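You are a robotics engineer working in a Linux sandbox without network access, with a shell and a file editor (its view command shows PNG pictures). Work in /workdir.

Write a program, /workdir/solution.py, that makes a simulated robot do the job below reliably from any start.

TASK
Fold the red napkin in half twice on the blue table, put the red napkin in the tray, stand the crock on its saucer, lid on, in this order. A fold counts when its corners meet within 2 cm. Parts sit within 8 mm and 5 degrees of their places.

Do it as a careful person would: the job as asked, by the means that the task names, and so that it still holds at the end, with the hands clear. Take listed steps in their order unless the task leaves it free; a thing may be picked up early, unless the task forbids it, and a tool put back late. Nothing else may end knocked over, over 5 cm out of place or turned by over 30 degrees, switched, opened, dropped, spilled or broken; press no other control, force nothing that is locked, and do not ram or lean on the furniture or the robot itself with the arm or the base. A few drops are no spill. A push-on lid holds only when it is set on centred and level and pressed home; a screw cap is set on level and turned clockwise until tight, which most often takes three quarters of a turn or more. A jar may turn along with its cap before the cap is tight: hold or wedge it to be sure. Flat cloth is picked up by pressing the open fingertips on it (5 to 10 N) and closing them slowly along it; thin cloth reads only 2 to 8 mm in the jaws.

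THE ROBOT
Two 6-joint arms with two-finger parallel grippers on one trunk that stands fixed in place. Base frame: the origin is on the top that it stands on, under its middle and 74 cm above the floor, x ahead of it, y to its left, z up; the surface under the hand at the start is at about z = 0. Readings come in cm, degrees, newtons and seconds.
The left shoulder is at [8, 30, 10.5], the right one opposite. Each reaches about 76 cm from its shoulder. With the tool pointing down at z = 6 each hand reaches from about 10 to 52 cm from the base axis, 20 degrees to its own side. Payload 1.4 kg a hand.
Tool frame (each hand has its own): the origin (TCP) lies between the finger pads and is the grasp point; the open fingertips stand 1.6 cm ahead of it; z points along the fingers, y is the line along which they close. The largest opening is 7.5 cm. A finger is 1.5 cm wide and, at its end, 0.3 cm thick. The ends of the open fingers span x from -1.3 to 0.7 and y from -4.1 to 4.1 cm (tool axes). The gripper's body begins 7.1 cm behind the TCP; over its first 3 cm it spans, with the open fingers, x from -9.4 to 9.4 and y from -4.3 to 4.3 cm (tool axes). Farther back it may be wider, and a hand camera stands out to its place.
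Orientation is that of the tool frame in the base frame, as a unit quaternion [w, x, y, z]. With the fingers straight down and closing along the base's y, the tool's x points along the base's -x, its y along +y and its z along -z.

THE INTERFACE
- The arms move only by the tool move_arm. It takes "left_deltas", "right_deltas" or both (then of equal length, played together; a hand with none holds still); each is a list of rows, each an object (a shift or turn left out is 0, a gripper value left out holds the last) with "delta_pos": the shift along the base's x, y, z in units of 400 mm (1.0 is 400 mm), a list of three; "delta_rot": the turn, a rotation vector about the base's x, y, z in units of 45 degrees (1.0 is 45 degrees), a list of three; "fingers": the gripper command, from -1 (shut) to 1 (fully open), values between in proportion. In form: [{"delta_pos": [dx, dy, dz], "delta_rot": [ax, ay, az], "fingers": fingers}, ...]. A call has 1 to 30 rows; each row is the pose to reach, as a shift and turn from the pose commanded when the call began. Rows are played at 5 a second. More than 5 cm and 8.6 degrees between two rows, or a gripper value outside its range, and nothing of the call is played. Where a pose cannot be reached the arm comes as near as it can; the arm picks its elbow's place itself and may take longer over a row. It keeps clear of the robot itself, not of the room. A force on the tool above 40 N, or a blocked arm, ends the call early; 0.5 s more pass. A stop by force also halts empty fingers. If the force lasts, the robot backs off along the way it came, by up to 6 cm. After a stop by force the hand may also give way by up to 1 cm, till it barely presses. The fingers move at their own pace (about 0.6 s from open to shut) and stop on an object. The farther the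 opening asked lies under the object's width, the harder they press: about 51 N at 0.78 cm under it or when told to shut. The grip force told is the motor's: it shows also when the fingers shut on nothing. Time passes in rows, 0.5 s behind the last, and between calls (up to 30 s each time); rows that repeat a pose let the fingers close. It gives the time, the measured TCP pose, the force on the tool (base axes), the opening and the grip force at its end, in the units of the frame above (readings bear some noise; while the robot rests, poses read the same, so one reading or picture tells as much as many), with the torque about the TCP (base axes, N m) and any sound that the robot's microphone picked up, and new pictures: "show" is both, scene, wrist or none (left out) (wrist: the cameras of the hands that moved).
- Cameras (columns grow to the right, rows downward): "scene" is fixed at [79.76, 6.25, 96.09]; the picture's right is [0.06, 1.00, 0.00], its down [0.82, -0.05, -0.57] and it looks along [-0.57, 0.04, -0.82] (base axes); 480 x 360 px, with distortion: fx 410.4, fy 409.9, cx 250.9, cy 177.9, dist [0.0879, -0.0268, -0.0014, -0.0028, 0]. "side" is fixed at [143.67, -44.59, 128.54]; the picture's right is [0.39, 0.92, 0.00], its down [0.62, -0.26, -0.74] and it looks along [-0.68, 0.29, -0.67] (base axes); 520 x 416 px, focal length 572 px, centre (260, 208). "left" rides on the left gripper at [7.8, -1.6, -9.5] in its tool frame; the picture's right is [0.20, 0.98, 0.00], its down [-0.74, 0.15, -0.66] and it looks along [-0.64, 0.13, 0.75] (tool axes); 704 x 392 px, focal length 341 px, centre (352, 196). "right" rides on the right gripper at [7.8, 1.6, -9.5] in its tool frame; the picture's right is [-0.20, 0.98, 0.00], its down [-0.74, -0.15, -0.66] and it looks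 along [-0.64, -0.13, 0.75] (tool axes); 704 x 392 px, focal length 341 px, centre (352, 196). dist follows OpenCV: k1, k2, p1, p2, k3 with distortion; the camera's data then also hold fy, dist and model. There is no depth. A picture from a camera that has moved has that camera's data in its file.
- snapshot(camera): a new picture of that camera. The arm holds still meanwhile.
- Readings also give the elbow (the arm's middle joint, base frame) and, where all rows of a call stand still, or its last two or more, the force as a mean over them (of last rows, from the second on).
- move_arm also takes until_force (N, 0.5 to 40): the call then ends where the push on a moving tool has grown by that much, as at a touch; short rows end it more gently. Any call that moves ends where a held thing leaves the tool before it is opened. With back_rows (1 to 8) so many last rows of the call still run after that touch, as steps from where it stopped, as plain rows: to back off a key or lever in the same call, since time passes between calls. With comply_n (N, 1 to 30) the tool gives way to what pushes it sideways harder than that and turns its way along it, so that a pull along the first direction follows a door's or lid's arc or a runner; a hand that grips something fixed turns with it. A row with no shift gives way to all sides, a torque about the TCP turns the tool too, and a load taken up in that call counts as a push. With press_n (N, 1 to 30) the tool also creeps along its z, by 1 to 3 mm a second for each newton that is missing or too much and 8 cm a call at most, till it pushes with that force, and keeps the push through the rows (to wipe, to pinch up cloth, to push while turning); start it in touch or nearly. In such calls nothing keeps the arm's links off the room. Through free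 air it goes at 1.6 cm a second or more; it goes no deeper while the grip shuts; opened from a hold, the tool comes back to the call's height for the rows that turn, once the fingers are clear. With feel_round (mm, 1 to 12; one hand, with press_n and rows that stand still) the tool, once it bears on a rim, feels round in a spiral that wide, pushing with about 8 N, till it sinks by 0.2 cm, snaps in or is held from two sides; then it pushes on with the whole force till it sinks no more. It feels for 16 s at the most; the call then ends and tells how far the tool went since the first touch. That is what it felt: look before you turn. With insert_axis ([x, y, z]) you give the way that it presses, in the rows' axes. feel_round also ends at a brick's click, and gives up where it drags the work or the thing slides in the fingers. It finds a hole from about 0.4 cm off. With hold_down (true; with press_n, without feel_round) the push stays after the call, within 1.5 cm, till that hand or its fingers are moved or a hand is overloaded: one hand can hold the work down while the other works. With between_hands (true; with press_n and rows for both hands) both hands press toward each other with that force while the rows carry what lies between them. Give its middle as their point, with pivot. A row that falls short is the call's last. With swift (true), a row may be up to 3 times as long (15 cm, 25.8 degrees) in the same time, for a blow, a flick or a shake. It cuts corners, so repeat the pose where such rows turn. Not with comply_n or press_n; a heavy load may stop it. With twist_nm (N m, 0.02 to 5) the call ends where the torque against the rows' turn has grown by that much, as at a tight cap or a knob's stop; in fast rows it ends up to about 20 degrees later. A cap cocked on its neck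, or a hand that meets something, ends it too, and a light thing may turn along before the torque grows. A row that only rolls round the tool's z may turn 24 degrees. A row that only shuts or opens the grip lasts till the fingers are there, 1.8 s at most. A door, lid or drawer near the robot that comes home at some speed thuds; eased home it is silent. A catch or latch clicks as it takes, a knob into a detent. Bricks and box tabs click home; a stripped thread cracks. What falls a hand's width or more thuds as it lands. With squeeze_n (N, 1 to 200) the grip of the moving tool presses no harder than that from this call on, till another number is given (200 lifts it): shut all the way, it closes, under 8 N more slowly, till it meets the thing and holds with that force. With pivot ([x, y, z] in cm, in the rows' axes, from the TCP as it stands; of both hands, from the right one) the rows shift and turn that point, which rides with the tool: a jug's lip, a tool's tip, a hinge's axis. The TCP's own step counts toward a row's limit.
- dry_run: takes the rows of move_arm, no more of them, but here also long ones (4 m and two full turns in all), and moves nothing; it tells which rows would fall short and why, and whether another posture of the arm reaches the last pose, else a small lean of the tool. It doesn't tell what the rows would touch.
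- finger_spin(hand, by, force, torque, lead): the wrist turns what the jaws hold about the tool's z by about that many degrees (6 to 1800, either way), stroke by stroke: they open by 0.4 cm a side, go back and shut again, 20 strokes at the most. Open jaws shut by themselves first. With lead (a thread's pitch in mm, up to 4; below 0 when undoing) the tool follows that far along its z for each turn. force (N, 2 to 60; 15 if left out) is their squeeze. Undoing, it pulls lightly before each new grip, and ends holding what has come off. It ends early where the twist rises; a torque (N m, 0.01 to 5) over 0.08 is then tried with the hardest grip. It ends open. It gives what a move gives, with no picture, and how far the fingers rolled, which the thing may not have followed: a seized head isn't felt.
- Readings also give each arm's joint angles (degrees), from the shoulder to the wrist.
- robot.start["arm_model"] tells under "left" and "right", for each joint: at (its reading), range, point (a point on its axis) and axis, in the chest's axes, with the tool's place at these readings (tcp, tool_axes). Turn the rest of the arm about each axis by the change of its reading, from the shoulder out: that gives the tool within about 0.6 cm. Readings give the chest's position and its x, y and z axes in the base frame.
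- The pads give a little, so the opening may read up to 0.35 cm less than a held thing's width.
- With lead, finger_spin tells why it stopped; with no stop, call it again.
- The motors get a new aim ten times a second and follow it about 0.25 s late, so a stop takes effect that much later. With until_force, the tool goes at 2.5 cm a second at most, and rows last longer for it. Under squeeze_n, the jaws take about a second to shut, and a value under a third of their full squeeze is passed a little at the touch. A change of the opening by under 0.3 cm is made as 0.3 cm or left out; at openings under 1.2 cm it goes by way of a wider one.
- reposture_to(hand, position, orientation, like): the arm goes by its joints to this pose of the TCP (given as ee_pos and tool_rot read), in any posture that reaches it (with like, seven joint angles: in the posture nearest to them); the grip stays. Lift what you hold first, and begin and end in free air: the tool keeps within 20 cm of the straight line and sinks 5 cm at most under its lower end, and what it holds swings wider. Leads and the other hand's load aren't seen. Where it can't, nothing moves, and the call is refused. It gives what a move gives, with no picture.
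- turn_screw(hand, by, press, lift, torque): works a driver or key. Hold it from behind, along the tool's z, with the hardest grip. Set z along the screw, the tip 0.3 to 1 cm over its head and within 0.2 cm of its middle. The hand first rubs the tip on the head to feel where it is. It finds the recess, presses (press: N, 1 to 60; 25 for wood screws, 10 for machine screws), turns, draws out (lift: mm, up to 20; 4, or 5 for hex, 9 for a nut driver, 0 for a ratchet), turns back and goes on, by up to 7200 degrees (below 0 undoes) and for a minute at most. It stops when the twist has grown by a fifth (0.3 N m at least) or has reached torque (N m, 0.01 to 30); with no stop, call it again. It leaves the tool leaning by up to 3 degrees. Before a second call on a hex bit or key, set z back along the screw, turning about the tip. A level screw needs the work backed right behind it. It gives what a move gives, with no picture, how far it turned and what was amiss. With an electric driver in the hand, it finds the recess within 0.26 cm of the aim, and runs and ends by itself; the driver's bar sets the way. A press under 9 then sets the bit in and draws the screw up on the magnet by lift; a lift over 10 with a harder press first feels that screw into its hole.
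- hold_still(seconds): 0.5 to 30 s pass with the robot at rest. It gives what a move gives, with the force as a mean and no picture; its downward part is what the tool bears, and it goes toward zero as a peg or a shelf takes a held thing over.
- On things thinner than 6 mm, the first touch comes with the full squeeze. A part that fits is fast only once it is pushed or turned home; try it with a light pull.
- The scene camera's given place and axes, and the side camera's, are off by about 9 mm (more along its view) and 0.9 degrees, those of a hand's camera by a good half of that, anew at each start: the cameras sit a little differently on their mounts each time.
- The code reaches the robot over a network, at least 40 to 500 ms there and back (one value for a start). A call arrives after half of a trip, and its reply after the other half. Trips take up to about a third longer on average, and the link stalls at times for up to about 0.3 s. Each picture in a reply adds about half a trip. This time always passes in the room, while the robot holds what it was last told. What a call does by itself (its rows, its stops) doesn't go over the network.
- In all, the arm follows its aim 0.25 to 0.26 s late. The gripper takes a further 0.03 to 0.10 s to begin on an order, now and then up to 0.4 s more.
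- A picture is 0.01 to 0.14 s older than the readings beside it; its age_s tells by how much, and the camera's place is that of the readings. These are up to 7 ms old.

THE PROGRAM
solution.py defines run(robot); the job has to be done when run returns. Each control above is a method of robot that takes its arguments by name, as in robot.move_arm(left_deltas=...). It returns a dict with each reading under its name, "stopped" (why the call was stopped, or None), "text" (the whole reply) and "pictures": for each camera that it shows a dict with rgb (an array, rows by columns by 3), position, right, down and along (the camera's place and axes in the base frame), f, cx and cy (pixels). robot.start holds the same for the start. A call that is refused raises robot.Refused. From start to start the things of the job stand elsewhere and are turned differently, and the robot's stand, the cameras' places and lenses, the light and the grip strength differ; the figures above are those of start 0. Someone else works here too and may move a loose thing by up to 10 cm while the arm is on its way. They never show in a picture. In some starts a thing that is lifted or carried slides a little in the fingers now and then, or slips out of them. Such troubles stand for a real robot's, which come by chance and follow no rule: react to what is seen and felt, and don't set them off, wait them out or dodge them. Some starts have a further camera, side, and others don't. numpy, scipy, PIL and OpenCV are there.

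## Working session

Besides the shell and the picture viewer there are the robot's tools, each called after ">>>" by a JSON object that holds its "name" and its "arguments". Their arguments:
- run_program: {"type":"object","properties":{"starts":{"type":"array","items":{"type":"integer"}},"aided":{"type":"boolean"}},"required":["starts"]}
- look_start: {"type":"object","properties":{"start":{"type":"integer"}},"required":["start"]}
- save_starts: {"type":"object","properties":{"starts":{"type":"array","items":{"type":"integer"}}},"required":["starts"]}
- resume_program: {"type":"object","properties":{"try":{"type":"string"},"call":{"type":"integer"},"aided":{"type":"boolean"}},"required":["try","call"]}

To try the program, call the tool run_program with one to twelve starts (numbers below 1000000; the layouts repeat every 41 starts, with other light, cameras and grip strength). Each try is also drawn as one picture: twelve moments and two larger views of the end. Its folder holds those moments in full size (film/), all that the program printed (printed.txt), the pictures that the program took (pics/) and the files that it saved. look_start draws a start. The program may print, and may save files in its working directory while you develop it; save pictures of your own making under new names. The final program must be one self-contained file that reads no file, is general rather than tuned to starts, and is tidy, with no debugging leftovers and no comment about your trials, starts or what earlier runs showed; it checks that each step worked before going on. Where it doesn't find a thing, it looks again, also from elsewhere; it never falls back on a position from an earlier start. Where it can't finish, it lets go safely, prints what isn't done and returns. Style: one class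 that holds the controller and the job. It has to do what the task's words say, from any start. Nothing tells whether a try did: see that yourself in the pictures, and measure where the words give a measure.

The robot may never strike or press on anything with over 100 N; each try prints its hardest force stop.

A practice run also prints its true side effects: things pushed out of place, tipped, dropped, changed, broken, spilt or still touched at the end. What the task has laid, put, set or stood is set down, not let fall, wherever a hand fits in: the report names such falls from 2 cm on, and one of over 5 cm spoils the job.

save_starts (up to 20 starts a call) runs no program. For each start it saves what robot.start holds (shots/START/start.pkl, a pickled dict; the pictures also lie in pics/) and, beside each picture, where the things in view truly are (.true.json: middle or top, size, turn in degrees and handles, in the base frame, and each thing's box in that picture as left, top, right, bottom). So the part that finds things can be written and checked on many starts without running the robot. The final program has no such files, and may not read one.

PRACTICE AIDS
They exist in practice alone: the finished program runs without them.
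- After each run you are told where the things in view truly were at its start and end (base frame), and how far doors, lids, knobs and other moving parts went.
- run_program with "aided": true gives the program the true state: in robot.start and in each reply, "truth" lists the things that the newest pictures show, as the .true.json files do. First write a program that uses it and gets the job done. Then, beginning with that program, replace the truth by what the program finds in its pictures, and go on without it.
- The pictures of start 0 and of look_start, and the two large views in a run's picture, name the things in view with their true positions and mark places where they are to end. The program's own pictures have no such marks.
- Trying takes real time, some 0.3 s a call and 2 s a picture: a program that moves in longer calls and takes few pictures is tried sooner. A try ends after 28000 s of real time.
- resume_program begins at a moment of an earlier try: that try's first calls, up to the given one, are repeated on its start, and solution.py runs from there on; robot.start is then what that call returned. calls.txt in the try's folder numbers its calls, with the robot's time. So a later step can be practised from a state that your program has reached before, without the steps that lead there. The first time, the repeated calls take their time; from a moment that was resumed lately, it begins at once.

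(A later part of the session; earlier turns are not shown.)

```bash
cd /workdir; cat dev_bak018/p6_fold.py; cat dev/p3_cloth.py; cat dev/p8_job.py; cat dev/x16.py; cat dev/xh.py
```

```text
    # ------------------------------------------------------------ folding

    OPENING, ROUTE, HEIGHT = 4.0, None, 2.3

    def drawn(self, before, ends):
        """Where two corners have got to since a picture of the scene; None if they are not seen."""
        after = self.look("scene")
        found = [drift(before, after, p) for p in ends]
        fit, shift = max(found, key=lambda f: f[0])
        return None if fit < 0.8 else ends + [s if f > 0.8 and np.linalg.norm(s - shift) < 1.9 else shift for f, s in found]

    def carry_over(self, spots, before, starts, ends, short):
        """Carry the side between the corners starts, pinched at these spots, over to that between the ends.

        The ends lay there in the picture before. Each spot is let go above its mirror image, or so much short of it.
        """
        def goals(now):
            offsets = [square_to(starts, way) @ (spots[h][:2] - starts[k]) for k, h in enumerate(hands)]
            return {h: now[k] + (offsets[k] * (1, -1) - (0, short)) @ square_to(now, way) for k, h in enumerate(hands)}

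        def poses(hand, goal, stops):
            """The tool's x turns over with the cloth, but is kept from standing steeply."""
            start, x = spots[hand][:2], first[hand]
            half, level = np.linalg.norm(goal - start) / 2, np.sign(x @ axis) * abs(x[:2] @ way) ** 3 * axis
            return [(vec(*(start + s * (goal - start)), max(z * half, self.HEIGHT)),
                     aligned(turn(axis, slope) @ x + math.sin(math.radians(slope)) * level, turn(axis, 30 * s) @ -UP))
                    for s, z, slope in stops]
        hands = [h for h in HANDS if h in spots]
        way = square_to(starts + ends, ends.mean(0) - starts.mean(0))[1]
        axis = np.cross(UP, vec(*way, 0))
        first = {h: unit(self.pose(h)[1][:, 0] * (1, 1, 0)) for h in hands}
        now = self.drawn(before, ends)
        if now is None:
            raise Unfinished("the napkin has left its place")
        self.carry({h: poses(h, goal, ((0.2, 0.45, 60), (0.5, 0.9, 90))) for h, goal in goals(now).items()}, step=2.2)
        later = self.drawn(before, ends)
        now = now if later is None else later
        ways = {h: poses(h, goal, ((0.75, 0.52, 120), (0.9, 0.25, 155), (1, 0, 180))) for h, goal in goals(now).items()}
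        self.carry(ways, step=2.2)
        turns = {h: self.true(h, self.aimed(h))[1] for h in hands}
        self.settle({h: (ways[h][-1][0] - 1.6 * R[:, 2], R) for h, R in turns.items()}, tries=2)
        self.release(hands)
        return now

    def release(self, hands):
        self.let_go(hands, 3.0)

    def folded(self, middle, ahead, length, height):
        """The outline and the corners of the folded napkin."""
        shape = self.map_napkin(HANDS, ring(middle, 0.4 * length + 4, height), sharp=6.0)
        return shape, corners(shape, ahead)

    def check(self, shape, box, length):
        if np.abs(sides(box) - (SIDE / 2, length, SIDE / 2, length)).max() > 1.3 or ragged(shape.rim, box) > 1.0:
            raise Unfinished("the napkin's corners do not meet")

    def fold_once(self, box, grips):
        """Carry the near corners of the flat napkin over to the far ones; its corners then."""
        way = unit(box[0] + box[3] - box[1] - box[2])
        middle = box.mean(0) + SIDE / 4 * way
        self.rest(*HANDS)
        before = self.look("scene")
        self.carry_over(self.take_side(grips), before, box[list(NEAR)], box[list(FAR)], 0.3 * self.HEIGHT)
        self.loose = box[FAR[HANDS.index(self.near)]]
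        shape, box = self.folded(middle, way, SIDE, 0.6)
        self.check(shape, box, SIDE)
        return box

    def second_folds(self, box, shifts):
        """Ways to fold the doubled napkin after shifting it, best first: shift, hand, grip, and the corners of both ends."""
        def strain(hand, point):
            return max(0, abs(np.linalg.norm(point - BASE[hand]) - 33) - 9)
        options, taker = [], self.nearer_hand("tray")
        for n, shift in enumerate(shifts):
            edge = border(box + shift)
            passing = min(self.clearance(border(box + s * shift)).min() for s in (0.25, 0.5, 0.75, 1))
            if not shift.any() or passing > min(0.5, self.clearance(border(box)).min() - 1) and self.margin(edge) > 0:
                cost = 3 * max(0, 3.5 - self.clearance(edge).min()) + 0.1 * np.linalg.norm(shift) + 2 * shift.any()
                for ks in ([0, 1, 3, 2], [3, 2, 0, 1]):
                    start, end = (box[ks] + shift).reshape(2, 2, 2)
                    cramped = max(0, 3 - min(self.clearance(end[0]), self.margin(end[0])))
                    onward = strain(taker, end[0]) + 0.2 * np.linalg.norm(end[0] - self.places["tray"][:2]) + 3 * cramped
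                    options += [(cost + strain(h, start.mean(0)) + strain(h, end.mean(0)) + onward, n, h, ks) for h in HANDS]
        for _, n, hand, ks in sorted(options)[:60]:
            start, end = (box[ks] + shifts[n]).reshape(2, 2, 2)
            way, rested = square_to(start, end[0] - start[0])[1], REST[OTHER[hand]]
            grip = self.edge_grip(hand, start.mean(0), way, 6.0, 2, other=rested, askew=10)
            if grip and self.stance(hand, end.mean(0) - 4 * way, way, 3.0, rested, askew=10) is not None:
                yield shifts[n], hand, grip, start, end

    def shove(self, box, shift):
        """Slide the folded napkin over the table with the fingertips; by how much."""
        point, across = box.mean(0) + 2.5 * unit(shift), unit(box[0] - box[3])
        for hand in sorted(HANDS, key=lambda h: np.linalg.norm(point - BASE[h])):
            R = self.stance(hand, point, across, 7.5, REST[OTHER[hand]], askew=30)
            if R is not None:
                self.rest(OTHER[hand])
                depth = self.press({hand: Grip(point, R, across)}, 7.5)[hand]
                self.nudge({hand: vec(*shift, 0)}, step=1.2)
                self.nudge({hand: (7 + depth) * UP})
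                self.loose = self.loose + shift
                return shift
        return 0 * shift

    def fold_again(self, box):
        """Carry one end of the doubled napkin over to the other; the corners then, the open one first."""
        axes = square_to(box[[0, 3]], box[0] - box[1])
        shifts = [vec(aside, -ahead) @ axes for ahead in range(0, 17, 2) for aside in range(-8, 9, 2)]
        shift = next(self.second_folds(box, shifts), [np.zeros(2)])[0]
        if shift.any():
            box = self.folded(box.mean(0) + self.shove(box, shift), axes[1], SIDE, 0.6)[1]
        self.smooth(box, FAR)
        box = self.folded(box.mean(0), box[0] - box[1], SIDE, 0.6)[1]
        _, hand, grip, start, end = next(self.second_folds(box, [np.zeros(2)]), [None] * 5)
        if hand is None:
            raise Unfinished("the doubled napkin is out of reach")
        self.rest(*HANDS)
        before = self.look("scene")
        spots = self.pinch({hand: grip}, 6.0, within=0.15)
        if self.width(hand) <= 0.11:
            raise Unfinished("the doubled napkin could not be pinched")
        end = self.carry_over(spots, before, start, end, 0.0)
        return self.tidied(end.mean(0) - SIDE / 4 * grip.way, end[0], 1.0)

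    def quartered(self, middle, corner, height):
        """The outline and the corners of the twice folded napkin, the open one first."""
        shape, box = self.folded(middle, corner - middle, SIDE / 2, height)
        box = np.roll(box, -np.linalg.norm(box - corner, axis=1).argmin(), 0)
        self.loose = box[0]
        return shape, box

    def tidied(self, middle, corner, height):
        """Stroke the open corner of the twice folded napkin flat and check the folds; its corners."""
        self.smooth(self.quartered(middle, corner, height)[1], [0])
        shape, box = self.quartered(middle, corner, height)
        self.check(shape, box, SIDE / 2)
        return box

    def to_tray(self, box):
        """Take the folded napkin by its four corners together and lay it in the middle of the tray."""
        hand = min(HANDS, key=lambda h: max(np.linalg.norm(p[:2] - BASE[h]) for p in (box[0], self.places["tray"])))
        for _ in range(3):
            grip = self.edge_grip(hand, box[0], diagonal(box, 0), 6.0, 3, other=REST[OTHER[hand]], askew=20)
            if grip:
                break
            shift = self.shove(box, 5 * unit(self.middle[:2] - box[0]))
            box = self.quartered(box.mean(0) + shift, box[0] + shift, 1.0)[1]
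        else:
            raise Unfinished("the folded napkin is out of reach")
        self.rest(OTHER[hand])
        self.locate("tray", hand)
        tray = self.places["tray"]
        middle, out = vec(*tray[:2], self.level(tray)), vec(*-grip.way, 0)
        spot = self.pinch({hand: grip}, 6.0)[hand] * (1, 1, 0)
        if self.width(hand) <= 0.11:
            raise Unfinished("the folded napkin could not be pinched")
        R, passed = self.pose(hand)[1], np.linspace(box.mean(0), tray[:2], 20)
        hang = self.ROUTE == "hang" or self.clearance(passed, RIMS).min() < 8 or unit(middle - spot) @ out < -0.2
        ways = [turn(UP, tray[2] + 45 + 90 * k)[:, 0] for k in range(4)]
        upright = lambda way: tool(heading(R[:, 1]) - 90 + heading(way) - heading(out))
        rolled = lambda way: abs(joints(hand, middle + 7 * way + 3 * UP, upright(way))[5])
        way = max(ways, key=lambda w: w @ (out + (not hang) * unit(middle - spot)) - max(0, rolled(w) - 105) / 20)
        end, slanted = middle + 6.6 * way, turn(np.cross(UP, way), 30) @ upright(way)
        if hang:
            top = end - 18 * way
            self.carry({hand: [(spot - 5 * out + 14 * UP, R), (spot - 5 * out + 28 * UP, R)]}, step=3.0)
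            self.carry({hand: [(top + 28 * UP, upright(way)), (top + 19 * UP, upright(way))]}, step=3.0, rest=3)
            self.carry({hand: [(end + s * (top - end) + (2.7 + 15.3 * s ** 1.15) * UP, slanted) for s in (0.75, 0.5, 0.25, 0)]}, step=2.2)
        else:
            via = end - min(16, 0.5 * np.linalg.norm(end - spot)) * way
            self.carry({hand: [(spot + 3 * out + 7.5 * UP, R), (via + 7 * UP, slanted),
                               (end - 6 * way + 5 * UP, slanted), (end + 2.7 * UP, slanted)]}, step=2.2)
        self.release([hand])
        box = self.tidied(middle[:2], (middle + 11 * way)[:2], 1.6)
        if distance_to("tray", tray, box).max() > -0.6:
            raise Unfinished("the napkin did not get into the tray")
        return box


# ---------------------------------------------------------------- the napkin

SIDE = 31.4
CELL, CELLS = 0.25, 320  # the grid on which the napkin is mapped
FAR, NEAR = (0, 3), (1, 2)  # the left and the right corner of a side
CHECK = SIDE / 13  # from one stripe of its pattern to the next
Shape = namedtuple("Shape", "cells red rim area")  # the napkin as it lies, seen from above
Grip = namedtuple("Grip", "point turn way")  # where and how the fingers are set down, and the way into the cloth


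def table_top(views):
    """The coarse map of how far each point lies inside the blue table's edge."""
    votes = sum(overhead(v, ("table",), 0)[0] * (1 if v["name"] in HANDS else 0.2) for v in views)
    blue = cv2.morphologyEx((votes > 0.9).astype(np.uint8), cv2.MORPH_OPEN, np.ones((9, 9), np.uint8))
    count, labels, stats, _ = cv2.connectedComponentsWithStats(blue)
    cells = np.argwhere(labels == 1 + stats[1:, cv2.CC_STAT_AREA].argmax())[:, ::-1]
    top = cv2.fillConvexPoly(np.zeros_like(blue), cv2.convexHull(cells.astype(np.int32)), 1)
    return cv2.distanceTransform(top, cv2.DIST_L2, 3) * MAP_STEP - 1


def distance_to(name, place, xy):
    """Level distance from points to a rigid thing; negative inside it."""
    if name in RIMS:
        return np.linalg.norm(xy - place[:2], axis=-1) - SIZES[name][0]
    local = np.abs((xy - place[:2]) @ turn(UP, place[2])[:2, :2]) - TRAY[0] - vec(1, -1) * place[3]
    return np.linalg.norm(np.maximum(local, 0), axis=-1) + np.minimum(local.max(-1), 0)


def cloth_evidence(view, points, hidden):
    """For a grid of points: how well the picture shows them as napkin, how well as bare table, and how red."""
    uv, depth = project(view, points)
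    sight = view["at"] - points
    far = np.linalg.norm(sight, axis=2)
    t = sample(view["tints"], uv)
    seen = (sample(view["free"], uv) > 0) & (depth > 3) & (sight[..., 2] > 0.45 * far)
    for x, y, z, radius in hidden:
        along = np.clip(((vec(x, y, z) - points) * sight).sum(2) / far ** 2, 0, 1)
        seen &= np.linalg.norm(points + along[..., None] * sight - vec(x, y, z), axis=2) > radius
    warmth = t[..., 0] - t[..., 1]
    red = (sample(view["is"]["red"], uv) > 0.5) & seen
    red = cv2.morphologyEx(red.astype(np.uint8), cv2.MORPH_OPEN, np.ones((2, 2), np.uint8))
    near_red = cv2.distanceTransform(1 - red, cv2.DIST_L2, 3) * CELL < 1.9
    cloth = seen & ((red > 0) | near_red & (warmth > 0.2) & (t[..., 1] > -0.36) & (t[..., 2] > -1.5))
    bare = seen & ~cloth & (t[..., 2] > -1.0)
    quality = view["f"] / far * (sight[..., 2] / far) ** 2
    return np.array([quality * cloth, quality * bare, t[..., 0]])


def silhouette(cloth, bare):
    """Mask of the largest patch where the evidence speaks for the napkin."""
    square = np.ones((3, 3), np.uint8)
    mask = cv2.morphologyEx((cloth > bare).astype(np.uint8), cv2.MORPH_CLOSE, square)
    mask = cv2.morphologyEx(ndimage.binary_fill_holes(mask).astype(np.uint8), cv2.MORPH_OPEN, square)
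    count, labels, stats, _ = cv2.connectedComponentsWithStats(cv2.dilate(mask, square))
    return mask * (labels == 1 + stats[1:, cv2.CC_STAT_AREA].argmax()) if count > 1 else mask


def shape_of(xy, mask, red):
    contours = cv2.findContours(mask, cv2.RETR_EXTERNAL, cv2.CHAIN_APPROX_NONE)[0]
    return Shape(xy[mask > 0], red[mask > 0], xy[0, 0] + CELL * np.vstack(contours)[:, 0, ::-1], mask.sum() * CELL ** 2)


def pointed(shape):
    """How far each point of the outline juts out: 0 on a straight edge and 1 at a square corner."""
    around = spatial.cKDTree(shape.cells).query_ball_point(shape.rim, 4.0, return_length=True) * CELL ** 2
    return np.clip(2 - around / (4 * math.pi), 0, 1)


def inward(shape, point):
    """The way from a point of the outline into the cloth."""
    return unit(shape.cells[np.linalg.norm(shape.cells - point, axis=1) < 5].mean(0) - point)


def nearest(points, point):
    return points[np.linalg.norm(points - point, axis=1).argmin()]


def corners(shape, ahead):
    """Corners of the four straight sides that fit the outline: far left, near left, near right, far right."""
    rim = shape.rim
    box = cv2.boxPoints(cv2.minAreaRect(rim.astype(np.float32))).astype(float)
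    for reach in (2.5, 1.2, 0.7):
        lines = []
        for a, b in zip(box, np.roll(box, -1, 0)):
            along = unit(b - a)
            s, off = (rim - a) @ along, (rim - a) @ (-along[1], along[0])
            used = (s > 1) & (s < np.linalg.norm(b - a) - 1) & (np.abs(off) < reach)
            if used.sum() > 12:
                fit = cv2.fitLine(rim[used].astype(np.float32), cv2.DIST_L1, 0, 0.01, 0.01)[:, 0].astype(float)
                if abs(fit[:2] @ along) > 0.95:
                    along, a = fit[:2], fit[2:]
            normal = vec(-along[1], along[0])
            normal *= np.sign(normal @ (a - box.mean(0)))
            lines.append([*normal, normal @ a + CELL / 2])
        lines = np.array(lines)
        box = np.array([np.linalg.lstsq(lines[[k - 1, k], :2], lines[[k - 1, k], 2], rcond=None)[0] for k in range(4)])
    box = box[np.argsort([heading(c - box.mean(0)) for c in box])]
    return np.roll(box, -np.argmax([unit(box[k] - box[(k + 1) % 4]) @ ahead[:2] for k in range(4)]), 0)


def sides(box):
    """Lengths of the left, near, right and far side."""
    return np.linalg.norm(box - np.roll(box, -1, 0), axis=1)


def blunt(shape, box):
    """How far the cloth falls short of each corner."""
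    return np.array([np.linalg.norm(nearest(shape.rim, c) - c) for c in box])


def ragged(rim, box):
    """How far points of the outline stray from the four sides."""
    polygon = box.astype(np.float32)
    return np.percentile([abs(cv2.pointPolygonTest(polygon, (float(x), float(y)), True)) for x, y in rim], 98)


def stripes(shape, box, k, toward):
    """How far the first stripe of the top layer's pattern lies inside the side from corner k toward another, near corner k."""
    along, inner = square_to(box[[toward, k]], box.mean(0) - box[k])
    s, d = ((shape.cells - box[k]) @ np.transpose([along, inner])).T
    weight = (np.abs(s - 5.5) < 3.5) * np.maximum(1 - np.abs(d - 1.2 - CHECK) / CHECK, 0)
    wave = weight * (shape.red - weight @ shape.red / max(weight.sum(), 1)) @ np.exp(2j * np.pi * d / CHECK)
    return np.angle(wave) / (2 * np.pi) * CHECK


def diagonal(box, k):
    """The way from a corner into the cloth."""
    return unit(unit(box[k - 1] - box[k]) + unit(box[(k + 1) % 4] - box[k]))


def border(box):
    """Points along the four sides."""
    return np.linspace(box, np.roll(box, -1, 0), 8, endpoint=False).reshape(-1, 2)


def ends_of(box):
    """The left and the right side's corners, the far one first."""
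    return box[[0, 1, 3, 2]].reshape(2, 2, 2)


def square_to(ends, way):
    """The direction of the side between two corners, and the one square to it that is nearest a way."""
    along = unit(ends[0] - ends[1])
    return np.array([along, unit(way - (way @ along) * along)])

    # ------------------------------------------------------------ the job

    def prepare(self):
        self.survey()
        self.make_room()

    def make_room(self):
        for name in self.plan_zone():
            self.make_way(name)
        self.disturbed = False

    def napkin(self, attempts=7):
        """Fold the napkin twice and put it in the tray; from the beginning again if a check fails."""
        for left in reversed(range(attempts)):
            try:
                return self.to_tray(self.fold_again(*self.fold_once(*self.spread())))
            except Unfinished:
                self.put_down()
                if not left:
                    raise
                self.search("napkin")

    def do(self):
        steps = [("finding the things", self.prepare),
                 ("folding the napkin and putting it in the tray", self.napkin),
                 ("standing the crock on its saucer", lambda: self.stack("crock", "saucer", WELL)),
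                 ("putting the lid on", lambda: self.stack("lid", "crock", SEAT))]
        try:
            while steps:
                steps[0][1]()
                steps.pop(0)
        except Unfinished as trouble:
            print(f"Stopped: {trouble}. Not done: {'; '.join(name for name, _ in steps)}.")
            self.put_down()
        self.swing(REST)


def shift(j, box, k):
    """Lift the quartered napkin by a corner and lay it down again on the table."""
    middle = box.mean(0)
    for hand in sorted(HANDS, key=lambda h: abs(np.linalg.norm(box[k] - BASE[h]) - 35)):
        grip = j.edge_grip(hand, box[k] + 0.5 * diagonal(box, k), diagonal(box, k), j.BIG, 3, other=REST[OTHER[hand]], askew=20)
        if grip:
            break
    else:
        j.log("no grip for shift")
        return box
    j.rest(OTHER[hand])
    middle = min((j.at(u, v, 0, "left")[:2] for u in (-6, -3, 0) for v in (-6, 0, 6)), key=lambda p: abs(np.linalg.norm(p - BASE[hand]) - 38))
    options, inset = [], 0.5 + 0.75 * j.BIG
    for way in (turn(UP, 45 * n)[:2, 0] for n in range(8)):
        spin = wrap(heading(way) - heading(-grip.way))
        stops = j.landing(middle + (11.2 - inset) * way, way, turn(UP, spin) @ grip.turn, 22.4 - inset)
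        options.append((j.strain({hand: stops}) + abs(spin) / 5, len(options), stops, way))
    cost, _, stops, way = min(options)
    j.pinch({hand: grip}, j.BIG)
    if j.width(hand) <= 0.11:
        j.let_go([hand])
        j.log("shift missed")
        return j.quartered(box.mean(0), box[0], 1.0)
    j.lay({hand: stops})
    return j.quartered(middle, middle + (11, 0, -11)[k] * way, 1.0)


def closeup(j, box, z):
    hand = min(HANDS, key=lambda h: abs(np.linalg.norm(box[0] - BASE[h]) - 38))
    j.rest(OTHER[hand])
    used = []
    for _ in range(2):
        used.append(j.lookout(hand, ring(box[0], 4, z), 0.0, used))
        j.visit({hand: used[-1]}, 0.0)
    ev(j, "closeup", box=box)


def experiment(j):
    k = int(os.getcwd().split("start")[-1]) // 41
    mapper, release, pinch, folded = j.map_napkin, j.release, j.pinch, j.folded

    def check(shape, box, length):
        try:
            Job.check(j, shape, box, length)
            j.log("NEAT yes", meet(j))
        except Unfinished:
            j.log("NEAT no", meet(j))
        ev(j, "check", box=box, length=length)
        pairs(j, "lies")

    def spy_map(*a, **kw):
        if j.state["time"] > LIMIT + 170 * j.folding:
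            raise TimeoutError()
        return mapper(*a, **kw)

    def spy_release(hands):
        j.look("scene")
        pairs(j, "held")
        ev(j, "release", tips={h: j.tip(h) for h in hands}, z={h: j.pose(h)[1][:, 2] for h in hands})
        j.log("lean", [round(math.degrees(math.acos(-j.pose(h)[1][2, 2]))) for h in hands])
        release(hands)

    def spy_pinch(grips, *a, **kw):
        if j.folding:
            ev(j, "pinch", grips={h: tuple(g) for h, g in grips.items()})
        r = pinch(grips, *a, **kw)
        if j.folding:
            for h in r:
                j.look(h)
            j.look("scene")
            pairs(j, "pinched")
            ev(j, "pinched", spots=r, w={h: j.width(h) for h in r}, tips={h: j.tip(h) for h in r})
        return r
    j.check, j.map_napkin, j.release, j.pinch, j.folding = check, spy_map, spy_release, spy_pinch, False
    j.prepare()
    while j.state["time"] < LIMIT:
        try:
            j.folding = False
            flat = j.spread()
            j.folding = True
            k += 1
            ev(j, "flat")
            box, proud = j.fold_once(*flat)
            j.log("FOLD1", meet(j), "proud", np.round(proud, 2))
            ev(j, "fold1", box=box, proud=proud)
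            if meet(j)[0] > 5:
                continue
            box = j.fold_again(box, proud)
            j.log("FOLD2", meet(j))
            ev(j, "fold2", box=box)
            if meet(j)[1] > 6:
                continue
            closeup(j, box, 1.0)
            for n in range(2):
                corner, j.BIG = ((2, 6.5), (0, 6.5), (2, 6.5))[k % 2 + n]
                box = shift(j, box, corner)
                j.log("SHIFT", corner, meet(j))
                ev(j, "shift", box=box, corner=corner)
                if meet(j)[1] > 6:
                    break
            else:
                j.CORNER = (2, 0)[k % 2]
                box = j.to_tray(box)
                j.log("TRAY", j.CORNER, meet(j), j.truth["red napkin"]["centre"], j.truth["tray"]["centre"])
                ev(j, "tray", box=box, corner=j.CORNER)
                closeup(j, box, 1.6)
                break
        except TimeoutError:
            break
        except Exception as e:
            j.log(repr(e) if isinstance(e, Unfinished) else traceback.format_exc()[-500:])
            j.put_down()
    j.put_down()


LIMIT = 290


def resume(j):
    import base64, zlib
    key = min(RESUME, key=lambda k: abs(k[0] - j.state["time"]) + abs(k[1] - j.state["left_ee_pos"][0]))
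    d = RESUME[key]
    j.errors = {k: np.array(v) for k, v in d["errors"].items()}
    j.places = {k: None if v is None else np.array(v) for k, v in d["places"].items()}
    j.aim = {h: forward(h, np.array(q)) for h, q in d["aim"].items()}
    j.jaws = {h: 0.0 if j.width(h) < 1.2 else j.width(h) for h in HANDS}
    for k, v in d["zone"].items():
        setattr(j, k, np.array(v) if isinstance(v, list) else v)
    top = np.frombuffer(zlib.decompress(base64.b64decode(d["top"])), np.uint8).reshape(MAP_SHAPE).copy()
    j.inside = cv2.distanceTransform(top, cv2.DIST_L2, 3) * MAP_STEP - 1
    pickle.dump(("zone", j.calls, dict(middle=j.middle, axes=j.axes, near=j.near, far=j.far, inside=j.inside)), j.trace)
    j.log("resume", d["name"], d["k"])
    return d["k"]


def own(j):
    return np.array(j.truth["red napkin"]["own_corners"])


def meet(j):
    C = own(j)
    D = np.linalg.norm(C[:, None] - C[None], axis=2)
    return round(float(min(max(D[0, 1], D[2, 3]), max(D[1, 2], D[3, 0]))), 1), round(float(D.max()), 1)


def ev(j, tag, **kw):
    pickle.dump(("ev", j.calls, tag, dict(kw, C=own(j), t=j.state["time"])), j.trace)
    j.trace.flush()


def pairs(j, tag):
    C = own(j)
    m = meet(j)
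    if m[1] < 12:
        b = C[:, 2].argmin()
        j.log("P", tag, m, *[np.round(c - C[0] * (1, 1, 0), 1) for c in C], "top", j.truth["red napkin"]["top_z"])
    else:
        ps = min(([(0, 1), (3, 2)], [(1, 2), (0, 3)]), key=lambda ps: sum(np.linalg.norm(C[a] - C[b]) for a, b in ps))
        j.log("P", tag, m, *[f"{a}-{b} {np.round(C[a, :2] - C[b, :2], 1)} z {C[a, 2]} {C[b, 2]} at {C[b, :2]}" for a, b in ps], "top", j.truth["red napkin"]["top_z"])
```

```bash
cd /workdir; cat dev/p4_base.py; ls runs | awk -F_ '{print $1}' | uniq -c | tr '\n' ' '
```

```text
# ---------------------------------------------------------------- controller and job

class Unfinished(Exception):
    """A step of the job could not be done."""


REST = {"left": vec(20, -15, 65, 80, 0, 0), "right": vec(-20, -15, 65, 80, 0, 0)}
SWEEP = [vec(az, -10, 65, 82, 28 * way, 105 * way) for az, way in ((-10, -1), (30, 1), (70, -1), (-30, 1), (20, 0), (85, 1))]
HOME = joints("left", vec(39, 30, 11), DOWN)  # the posture at which the tool's place reads true
SPREAD = np.r_[0.4, 0.4, 0.4, 2.3, 1.3, 2.2, np.full(3, 0.38), np.full(3, 0.35), np.full(3, 0.17)]


class Job:
    def __init__(self, robot):
        self.robot = robot
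        self.state = robot.start
        self.errors = {h: np.zeros(15) for h in HANDS}
        self.errors.update(scene=np.zeros(6), side=np.zeros(6))
        self.aim = {h: self.reading(h) for h in HANDS}
        self.jaws = {h: 7.5 for h in HANDS}
        self.adrift = set()  # hands whose aim is known only roughly, since a row fell short
        self.holding = set()  # hands that have pinched the napkin and not let it go
        self.places = {}
        self.disturbed = False  # whether a thing has been moved since room for the napkin was chosen
        self.loose = None  # where the open corner of the folded napkin lies
        self.lookouts = {}
        self.blues = {}  # of each camera, the bluest colour in each of its pictures

    # ------------------------------------------------------------ moving

    def reading(self, hand):
        return vec(*self.state[hand + "_ee_pos"]), from_quat(self.state[hand + "_tool_rot"])

    def angles(self, hand):
        return joints(hand, *self.reading(hand))

    def pose(self, hand):
        return self.true(hand, self.angles(hand))

    def shift(self, hand, e):
        return forward(hand, HOME)[0] - forward(hand, HOME + e[:6])[0] + e[12:]

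    def true(self, hand, q, errors=None):
        """Where the tool truly is at these readings; the errors are of joints, camera mount and tool."""
        e = self.errors[hand] if errors is None else errors
        p, R = forward(hand, q + e[:6])
        return p + self.shift(hand, e), R

    def width(self, hand):
        return self.state[hand + "_width"]

    def posture(self, hand, p, R):
        """Joint readings that truly put the tool at p, turned as nearly to R as the arm reaches; or None."""
        offsets = self.errors[hand][:6]
        p = p - self.shift(hand, self.errors[hand])
        axis = np.cross(vec(*(p[:2] - BASE[hand]), 0), UP)
        for extra in sorted(np.arange(-70, 125, 1.5), key=abs):
            leaning = turn(axis, extra) @ R
            q = joints(hand, p, leaning)
            for _ in range(3):
                if abs(q[5]) > 113:
                    leaning = turn(leaning[:, 2], math.copysign(112, q[5]) - q[5]) @ leaning
                    q = joints(hand, p, leaning)
            if slack(q - offsets) > 0 and unhindered(hand, q):
                return q - offsets
        return None

    def command(self, hand, p, R):
        q = self.posture(hand, p, R)
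        if q is None:
            raise Unfinished("a place is out of reach")
        return q

    def exactly(self, hand, p, R, margin=1.0):
        """The arm's balls if it reaches this very pose, else None."""
        q = joints(hand, p - self.shift(hand, self.errors[hand]), R)
        if slack(q - self.errors[hand][:6]) > margin and unhindered(hand, q):
            return body(hand, q)
        return None

    def leeway(self, poses):
        """The least shift along x that brings all of these (hand, place, turn) into reach."""
        for x in sorted(np.arange(-15, 15.1, 1.5), key=lambda x: abs(x - 0.1)):
            if all(self.posture(hand, p + (x, 0, 0), R) is not None for hand, p, R in poses):
                return vec(x, 0, 0)
        raise Unfinished("a place is out of reach")

    def within_reach(self, hand, p, R):
        """This pose of an empty hand, shifted along x as far as need be, or else with the tool upright."""
        try:
            return p + self.leeway([(hand, p, R)]), R
        except Unfinished:
            R = tool(heading(p[:2] - BASE[hand]))
            return p + self.leeway([(hand, p, R)]), R

    def play(self, tracks, jaws=None, rest=0, **options):
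        """Send each hand through its joint angles, a row each; jaws gives openings in cm, one or one a row."""
        count = max(len(t) for t in tracks.values()) + rest
        for first in range(0, count, 30):
            rows, aim, widths = {}, {}, {}
            for hand, track in tracks.items():
                p0, R0 = self.aim[hand]
                opening = np.broadcast_to((jaws or {}).get(hand, self.jaws[hand]), count)
                rows[hand + "_deltas"] = []
                for k in range(first, min(count, first + 30)):
                    p, R = aim[hand] = forward(hand, track[min(k, len(track) - 1)])
                    widths[hand] = float(opening[k])
                    rows[hand + "_deltas"].append({"delta_pos": ((p - p0) / 40).tolist(),
                                                   "delta_rot": (rotvec(R @ R0.T) / 45).tolist(),
                                                   "fingers": min(1.0, widths[hand] / 3.75 - 1)})
            try:
                self.state = self.robot.move_arm(**rows, **options)
            except self.robot.Refused as refusal:
                raise Unfinished(f"a move was refused ({refusal})") from refusal
            self.aim.update(aim)
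            self.jaws.update(widths)
            if self.state["stopped"] or "out of reach" in self.state["text"]:
                for hand in tracks:
                    if self.state["stopped"] or "short by 0.0 cm" not in self.state["text"]:
                        self.aim[hand] = self.reading(hand)
                    else:
                        self.aim[hand] = self.aim[hand][0], self.reading(hand)[1]
                if not self.state["stopped"]:
                    self.adrift.update(tracks)
                return False
        return True

    def thin(self, routes, step):
        """Rows along finely sampled joint routes, none longer than step cm or the matching turn."""
        def resampled(route, marks, way):
            return np.array([np.interp(marks, way, joint) for joint in np.transpose(route)]).T
        routes = {h: resampled(r, np.arange(2 * len(r) - 1) / 2, range(len(r))) for h, r in routes.items()}
        lengths = []
        for hand, route in routes.items():
            poses = [forward(hand, q) for q in route]
            lengths.append([max(np.linalg.norm(b[0] - a[0]) / step,
                                np.linalg.norm(rotvec(b[1] @ a[1].T)) / max(7.5, 1.65 * step))
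                            for a, b in zip(poses, poses[1:])])
        way = np.r_[0, np.cumsum(np.max(lengths, axis=0) + 1e-6)]
        marks = np.linspace(0, way[-1], math.ceil(way[-1]) + 1)[1:]
        return {h: resampled(r, marks, way) for h, r in routes.items()}

    def aimed(self, hand):
        return joints(hand, *self.aim[hand])

    def route(self, hand, goal):
        """Joint angles on the way to these, with the hand kept up."""
        route = np.linspace(self.aimed(hand), goal, 21)
        floor = min(forward(hand, route[0])[0][2], forward(hand, goal)[0][2], 14)
        for q in route[1:-1]:
            while forward(hand, q)[0][2] < floor and q[1] > -30:
                q[1] -= 1
        return route

    def swing(self, goals, jaws=None, step=8.0, **options):
        """Go by the joints to these angles, with empty hands; by way of their rest if the arms would come close."""
        left, right = (self.route(h, goals.get(h, self.aimed(h)))[2:-2:2] for h in HANDS)
        idle = [h for h in HANDS if h not in self.holding]
        if idle and min(gap(body("left", a), body("right", b)) for a, b in zip(left, right)) < APART - 1:
            self.play(self.thin({h: self.route(h, REST[h]) for h in idle}, step), swift=True)
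        return self.play(self.thin({h: self.route(h, q) for h, q in goals.items()}, step), jaws, swift=step > 4.6, **options)

    def rest(self, *hands):
        """Take empty hands out of the way."""
        if any(np.abs(self.aimed(h) - REST[h]).max() > 0.1 for h in hands):
            self.swing({h: REST[h] for h in hands})
        for hand in self.adrift.intersection(hands):
            p, R = self.aim[hand] = forward(hand, REST[hand])
            self.state = self.robot.reposture_to(hand=hand, position=p.tolist(), orientation=to_quat(R),
                                                 like=self.state[hand + "_joint angles"])
            self.adrift.remove(hand)

    def glide(self, ways, jaws=None, step=4.0, **options):
        """Take each hand in straight lines through its list of true poses."""
        routes = {}
        for hand, way in ways.items():
            way = [self.true(hand, self.aimed(hand))] + list(way)
            route = [self.aimed(hand)]
            for (p0, R0), (p1, R1) in zip(way, way[1:]):
                spin = rotvec(R1 @ R0.T)
                for s in np.linspace(0, 1, 9)[1:]:
                    R = Rotation.from_rotvec(spin * s, degrees=True).as_matrix() @ R0
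                    q = self.posture(hand, p0 + (p1 - p0) * s, R)
                    route.append(route[-1] if q is None else q)
            routes[hand] = route
        return self.play(self.thin(routes, step), jaws, **options)

    def settle(self, goals, within=0.15, tries=3):
        """Take out what the soft joints lag behind these true poses."""
        for _ in range(tries):
            tracks = {}
            for hand, (p, R) in goals.items():
                q = self.posture(hand, p, R)
                if q is not None and np.linalg.norm(self.pose(hand)[0] - p) > within:
                    tracks[hand] = [self.aimed(hand) + np.clip(q - self.angles(hand), -2, 2)]
                    tracks[hand][0][3] = min(tracks[hand][0][3], 87.0)
            if not tracks or not self.play(tracks):
                break

    def hold(self, jaws, rows=1, **options):
        return self.play({h: [self.aimed(h)] * rows for h in jaws}, jaws, **options)

    # ------------------------------------------------------------ seeing

    def placed(self, view, errors=None):
        """The view with its camera where it truly was."""
        e = self.errors[view["name"]] if errors is None else errors
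        if view["name"] in HANDS:
            p, R = self.true(view["name"], view["q"], e)
            at, axes = self.mount(view["name"], e)
            return dict(view, at=p + R @ at, axes=axes @ R.T)
        spin = Rotation.from_rotvec(e[3:], degrees=True).as_matrix()
        return dict(view, at=view["given"][0] + e[:3], axes=view["given"][1] @ spin.T)

    def mount(self, hand, errors=None):
        e = self.errors[hand] if errors is None else errors
        return CAMERA_AT[hand] + e[6:9], CAMERA_AXES[hand] @ Rotation.from_rotvec(e[9:12], degrees=True).as_matrix().T

    def view(self, name, picture):
        rgb = np.asarray(picture["rgb"])
        smooth = cv2.GaussianBlur(rgb.astype(np.float32), (0, 0), 0.8)
        view = {"name": name, "rgb": rgb, "f": picture["f"], "fy": picture.get("fy", picture["f"]),
                "cx": picture["cx"], "cy": picture["cy"], "dist": picture.get("dist"),
                "given": (vec(*picture["position"]), np.array([picture["right"], picture["down"], picture["along"]])),
                "colours": log_colours(rgb), "warm": smooth[..., 0] - smooth[..., 2], "free": np.ones(rgb.shape[:2], np.uint8)}
        self.blues.setdefault(name, []).append(bluest(view["colours"]))
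        self.paint(view)
        if name in HANDS:
            view["q"], view["width"] = self.angles(name), self.width(name)
            view["free"] = unhidden(*self.mount(name), view["width"], 7 if self.errors[name].any() else 20)
        return self.placed(view)

    def paint(self, view):
        """Tell the materials in a picture by comparison with the table, the bluest thing in its camera's first pictures."""
        seen, known = bluest(view["colours"]), max(self.blues[view["name"]][:5], key=blueness)
        view["tints"] = view["colours"] - (seen if abs(blueness(seen - known)) < 0.1 else known)
        view["is"] = materials(view["tints"])

    def look(self, name):
        return self.view(name, self.robot.snapshot(camera=name)["pictures"][name])

    def lookout_table(self, hand):
        """Random postures at base angle 0 from which the hand camera looks downward."""
        if hand not in self.lookouts:
            rng = np.random.default_rng(0)
            rows = []
            for q in rng.uniform([0, -28, 32, 55, -55, -112], [0, 65, 125, 82, 55, 112], (4000, 6)):
                p, R = forward(hand, q)
                at, axes = p + R @ CAMERA_AT[hand], CAMERA_AXES[hand] @ R.T
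                if p[2] > 13 and at[2] > 17 and axes[2, 2] < -0.45 and p[0] > 16:
                    rows.append((q, at - vec(*BASE[hand], 0), axes, p[2]))
            self.lookouts[hand] = [np.array(column) for column in zip(*rows)]
        return self.lookouts[hand]

    def lookout(self, hand, points, width, unlike=(), other=None, above=13):
        """Joint angles from which the hand camera shows these points best."""
        qs, at, axes, height = self.lookout_table(hand)
        free = unhidden(*self.mount(hand), width, 18)
        free[:14], free[-14:], free[:, :14], free[:, -14:] = 0, 0, 0, 0
        local = points[::1 + len(points) // 24] - vec(*BASE[hand], 0)
        ranked = []
        for az in np.clip(heading(local.mean(0)) + np.arange(-30, 31, 10), -95, 95):
            sight = (local @ turn(UP, az))[None] - at[:, None]
            d = sight @ axes.transpose(0, 2, 1)
            uv = (vec(352, 196) + 340.7 * d[..., :2] / np.maximum(d[..., 2:], 0.5)).astype(int)
            seen = free[np.clip(uv[..., 1], 0, 391), np.clip(uv[..., 0], 0, 703)]
            far = np.linalg.norm(sight, axis=2)
            merit = (seen * np.minimum(1, 30 / far) * (sight[..., 2] / far) ** 2).mean(1) * seen.mean(1) ** 2
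            q = qs + vec(az, 0, 0, 0, 0, 0)
            score = merit * np.exp(-np.abs(q - self.aimed(hand)).max(1) / 400) * (height > above)
            for used in unlike:
                score = score * step_up(np.abs(q - used).max(1), 0, 110)
            order = np.argsort(-score)
            ranked += [(score[i], q[i]) for i in np.r_[order[:40], order[40:600:8]]]
        others = body(OTHER[hand], self.aimed(OTHER[hand]) if other is None else other)
        for score, q in sorted(ranked, key=lambda r: -r[0]):
            way = np.linspace(q, self.aimed(hand), 7)[:5]
            if all(gap(body(hand, on_way), others) > APART + 1 and unhindered(hand, on_way) for on_way in way):
                return q - self.errors[hand][:6]
        return REST[hand]

    # ------------------------------------------------------------ finding the things, and the arms' errors

    def visit(self, goals, width=7.5):
        """Pictures from the hand cameras at these joint angles."""
        self.swing(goals, {h: width for h in goals}, step=9.0, rest=1)
        return [self.look(h) for h in goals]

    def find_things(self, views):
        taken = []
        for name, room in (("tray", 15), ("saucer", 8), ("lid", 7), ("crock", 7), ("napkin", 0)):
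            self.places[name] = spot(views, name, taken)
            if self.places[name] is not None:
                taken.append((self.places[name], room))
        return len(taken) == 5

    def survey(self):
        """Find every thing, and fit the errors of joints and cameras to the things' outlines."""
        views = [self.view(n, p) for n, p in self.state["pictures"].items()]
        self.glide({h: [(self.pose(h)[0] + 5 * UP, turn(self.pose(h)[1][:, 1], -15) @ self.pose(h)[1])] for h in HANDS})
        for k, posture in enumerate(SWEEP):
            views += self.visit({h: posture * MIRROR[h] for h in HANDS})
            if k in (1, 2):
                views += [self.look(n) for n in ("scene", "side") if n in self.robot.start["pictures"]]
            for view in views if k else ():
                self.paint(view)
            if k and self.find_things(views):
                break
        else:
            raise Unfinished("not found: " + ", ".join(n for n, p in self.places.items() if p is None))
        self.calibrate(views, (30, 14, 7))
        used = {h: [v["q"] for v in views if v["name"] == h] for h in HANDS}
        for k in range(4):
            goals = {}
            for hand in HANDS:
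                near = sorted(STUFF, key=lambda n: np.linalg.norm(self.places[n][:2] - BASE[hand]))
                near = [n for n in near if np.linalg.norm(self.places[n][:2] - BASE[hand]) < 48] or near[:1]
                name = near[k % len(near)]
                goals[hand] = self.lookout(hand, outline(name, self.places[name])[::4], 7.5, used[hand][1:],
                                           goals.get(OTHER[hand], REST[OTHER[hand]]))
                used[hand].append(goals[hand])
            views += self.visit(goals)
        self.calibrate(views, (14, 7, 4))
        self.inside = table_top([self.placed(v) for v in views])

    def spotted(self, views, name):
        """A thing's rough place in these pictures, away from the other things; or None."""
        others = [n for n in STUFF if n != name and name != "napkin"]
        return spot(views, name, [(self.places[n], 15 if n == "tray" else 4) for n in others])

    def search(self, name):
        """Look round the table for a thing whose place is not known any more."""
        self.rest(*HANDS)
        views = [self.look("scene")]
        for posture in SWEEP:
            views += self.visit({h: posture * MIRROR[h] for h in HANDS}, 0.0)
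            found = self.spotted(views, name)
            if found is not None:
                self.places[name] = found
                return
        raise Unfinished(f"the {name} is not to be seen")

    def watch(self, view, names=STUFF):
        """Follow the rigid things that a picture of the scene shows away from their places; which they are."""
        moved = []
        for name in names:
            found = measure([view], name, self.places[name])
            rough = self.spotted([view], name) if found is None else None
            found = found if rough is None else measure([view], name, rough)
            if found is not None and 1.5 < np.linalg.norm((found - self.places[name])[:2]) < 13:
                self.places[name] = found
                moved.append(name)
        self.disturbed |= bool(moved)
        return moved

    def calibrate(self, views, reaches):
        """Least squares over the errors of arms and cameras and the places of the rigid things."""
        names = list(self.errors) + list(STUFF)
        value = lambda n: self.errors[n] if n in self.errors else self.places[n]
        ends = np.cumsum([len(value(n)) for n in names])
        part = {n: np.arange(end - len(value(n)), end) for n, end in zip(names, ends)}
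        x = np.concatenate([value(n) for n in names])
        mean, spread = x.copy(), np.full(len(x), 3.0)
        for n in self.errors:
            mean[part[n]], spread[part[n]] = 0, SPREAD if n in HANDS else 0.6
        spread[[part[n][2] for n in RIMS]] = 0.01
        tips = {(h, side): [] for h in HANDS for side in (-1, 1)}
        for view in views:
            if view["name"] in HANDS and view["width"] > 7.3:
                for side, uv in view.setdefault("tips", fingertips(view)).items():
                    tips[view["name"], side].append(uv)

        def tip_misfit(hand, side, uv):
            def misfit(x):
                at, axes = self.mount(hand, x[part[hand]])
                return (project(dict(HAND_LENS, at=at, axes=axes), tip_point(side, 7.5))[0] - uv) / 1.2
            return misfit, part[hand][6:12], 99.0, 1.0

        def rim_misfit(view, reach):
            now = self.placed(view, x[part[view["name"]]])
            seen = {n: rim_edges(now, n, x[part[n]], reach if view["name"] in HANDS else reach / 2) for n in STUFF}
            seen = {n: s for n, s in seen.items() if len(s[0]) > 7}

            def misfit(x):
                now = self.placed(view, x[part[view["name"]]])
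                return np.concatenate([((project(now, outline(n, x[part[n]])[k])[0] - uv) * normal).sum(1)
                                       for n, (k, uv, normal) in seen.items()])
            count = sum(len(s[0]) for s in seen.values())
            noise = 1.5 if view["name"] in HANDS else 0.7
            return misfit, np.concatenate([part[n] for n in [view["name"], *seen]]), reach / 3, \
                min(1, 10 / count) / noise ** 2 if count else 0

        for reach in reaches:
            terms = [tip_misfit(h, side, np.median(uv, axis=0)) for (h, side), uv in tips.items() if uv]
            terms += [t for t in (rim_misfit(v, reach) for v in views) if t[3]]
            slopes = [np.transpose([(f(x + 0.01 * (np.arange(len(x)) == i)) - f(x)) * 100 for i in used])
                      for f, used, _, _ in terms]
            for _ in range(6):
                H, g = np.diag(spread ** -2), (x - mean) / spread ** 2
                for (f, used, scale, weight), J in zip(terms, slopes):
                    r = f(x)
                    w = weight / (1 + (r / scale) ** 2)
                    H[np.ix_(used, used)] += J.T @ (J * w[:, None])
                    g[used] += J.T @ (w * r)
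                x = x - np.linalg.solve(H, g)
        for n in names:
            value(n)[:] = x[part[n]]
      1 003       1 004       1 005       4 006       4 007      12 009      12 010      12 011       1 012       1 013      12 014      12 015      12 016      12 017      12 018       1 019       1 020       1 021       1 022      12 023       1 024      12 025 
```

```bash
cd /workdir; for r in 014 015 016 017 018; do echo == $r; for d in runs/${r}_*; do echo -n "$(basename $d): "; grep -hE "FOLD1|FOLD2|TRAY|SHIFT" $d/log.txt 2>/dev/null | sed -E 's/ +/ /g' | cut -c1-60 | tr '\n' '|'; echo; done; done | cut -c1-330
```

```text
== 014
014_start0: 
014_start1: 
014_start11: 
014_start13: 
014_start19: 
014_start2: 
014_start22: 
014_start29: 
014_start3: 
014_start5: 
014_start6: 
014_start9: 
== 015
015_start0: 
015_start128: 
015_start173: 
015_start216: [312 462s] FOLD1 (np.float64(1.8), np.float64(31.9))|[334 495s] FOLD2 (np.float64(15.4), np.float64(16.0))|
015_start259: 
015_start309: 
015_start329: 
015_start375: 
015_start429: 
015_start43: 
015_start480: 
015_start85: 
== 016
016_start0: [156 258s] FOLD1 (5.2, 31.0)|[177 296s] FOLD2 (2.7, 4.8)|
016_start128: 
016_start173: [300 463s] FOLD1 (5.0, 31.4)|
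016_start216: [161 253s] FOLD1 (2.6, 31.0)|[184 291s] FOLD2 (2.6, 3.3)|[201 320s] TRAY (2.6, 3.5) [37.8, 35.2, 1.0] [38.0, 35.0, 1.|
016_start259: [203 354s] FOLD1 (3.7, 31.9)|[226 392s] FOLD2 (4.1, 5.8)|[243 430s] TRAY (3.8, 4.7) [38.7, 48.7, 1.3] [38.0, 50.0, 1.|
016_start309: 
016_start329: [227 336s] FOLD1 (5.1, 31.0)|[255 381s] FOLD2 (4.8, 6.9)|
016_start375: 
016_start429: 
016_start43: [225 352s] FOLD1 (3.9, 33.0)|[247 387s] FOLD2 (4.8, 5.4)|[266 425s] TRAY (4.9, 5.3) [33.4, 45.6, 1.0] [33.0, 45.0, 1.|
016_start480: 
016_start85: [182 328s] FOLD1 (4.3, 32.9)|[210 383s] FOLD2 (5.1, 5.7)|
== 017
017_start492: [179 277s] FOLD1 (1.2, 30.3)|[222 335s] FOLD2 (2.0, 2.2)|[238 367s] TRAY (1.8, 2.1) [38.0, 43.3, 1.1] [38.0, 45.0, 1.|
017_start535: 
017_start577: [172 255s] FOLD1 (0.9, 30.9)|[208 308s] FOLD2 (0.9, 1.3)|[226 343s] TRAY (2.1, 5.8) [35.0, 39.4, 2.0] [33.0, 40.0, 1.|
017_start624: [184 288s] FOLD1 (2.3, 30.4)|
017_start657: [191 293s] FOLD1 (1.5, 29.5)|[221 337s] FOLD2 (1.5, 1.7)|[240 373s] TRAY (1.4, 2.0) [39.3, 4.8, 1.0] [38.0, 5.0, 1.1]|
017_start708: [261 478s] FOLD1 (2.3, 30.6)|[299 541s] FOLD2 (2.4, 5.5)|
017_start776: 
017_start801: [146 266s] FOLD1 (0.8, 29.9)|
017_start827: [196 402s] FOLD1 (2.0, 30.5)|[237 476s] FOLD2 (16.0, 17.3)|
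017_start888: [166 251s] FOLD1 (2.0, 29.6)|[310 469s] FOLD1 (1.1, 29.8)|[347 517s] FOLD2 (1.1, 1.6)|[365 549s] TRAY (2.1, 2.4) [33.5, 39.2, 1.0] [33.0, 40.0, 1.|
017_start931: [195 308s] FOLD1 (2.3, 30.6)|[237 368s] FOLD2 (3.4, 3.9)|
017_start979: [157 297s] FOLD1 (1.5, 29.9)|
== 018
018_start202: 
018_start206: [183 266s] FOLD1 (1.4, 30.5)|[249 356s] FOLD2 (3.3, 3.7)|
018_start293: 
018_start345: [192 265s] FOLD1 (2.6, 31.1)|[254 350s] FOLD2 (1.7, 2.1)|[284 399s] TRAY (4.0, 5.2) [32.1, 70.2, 1.4] [33.0, 70.0, 1.|
018_start372: [393 578s] FOLD1 (3.4, 31.1)|[462 674s] FOLD2 (2.0, 2.9)|
018_start439: [177 247s] FOLD1 (3.0, 30.6)|[244 332s] FOLD2 (11.9, 12.1)|[413 577s] FOLD1 (3.2, 30.1)|[486 673s] FOLD2 (2.8, 3.7)|
018_start470: 
018_start494: [390 546s] FOLD1 (2.9, 30.5)|[452 628s] FOLD2 (1.9, 2.0)|
018_start540: [217 302s] FOLD1 (3.4, 30.5)|[285 394s] FOLD2 (2.3, 4.0)|[313 431s] TRAY (2.8, 3.7) [36.9, 46.3, 1.4] [37.0, 47.1, 1.|
018_start586: 
018_start660: [173 240s] FOLD1 (9.4, 34.4)|
018_start702: 
```

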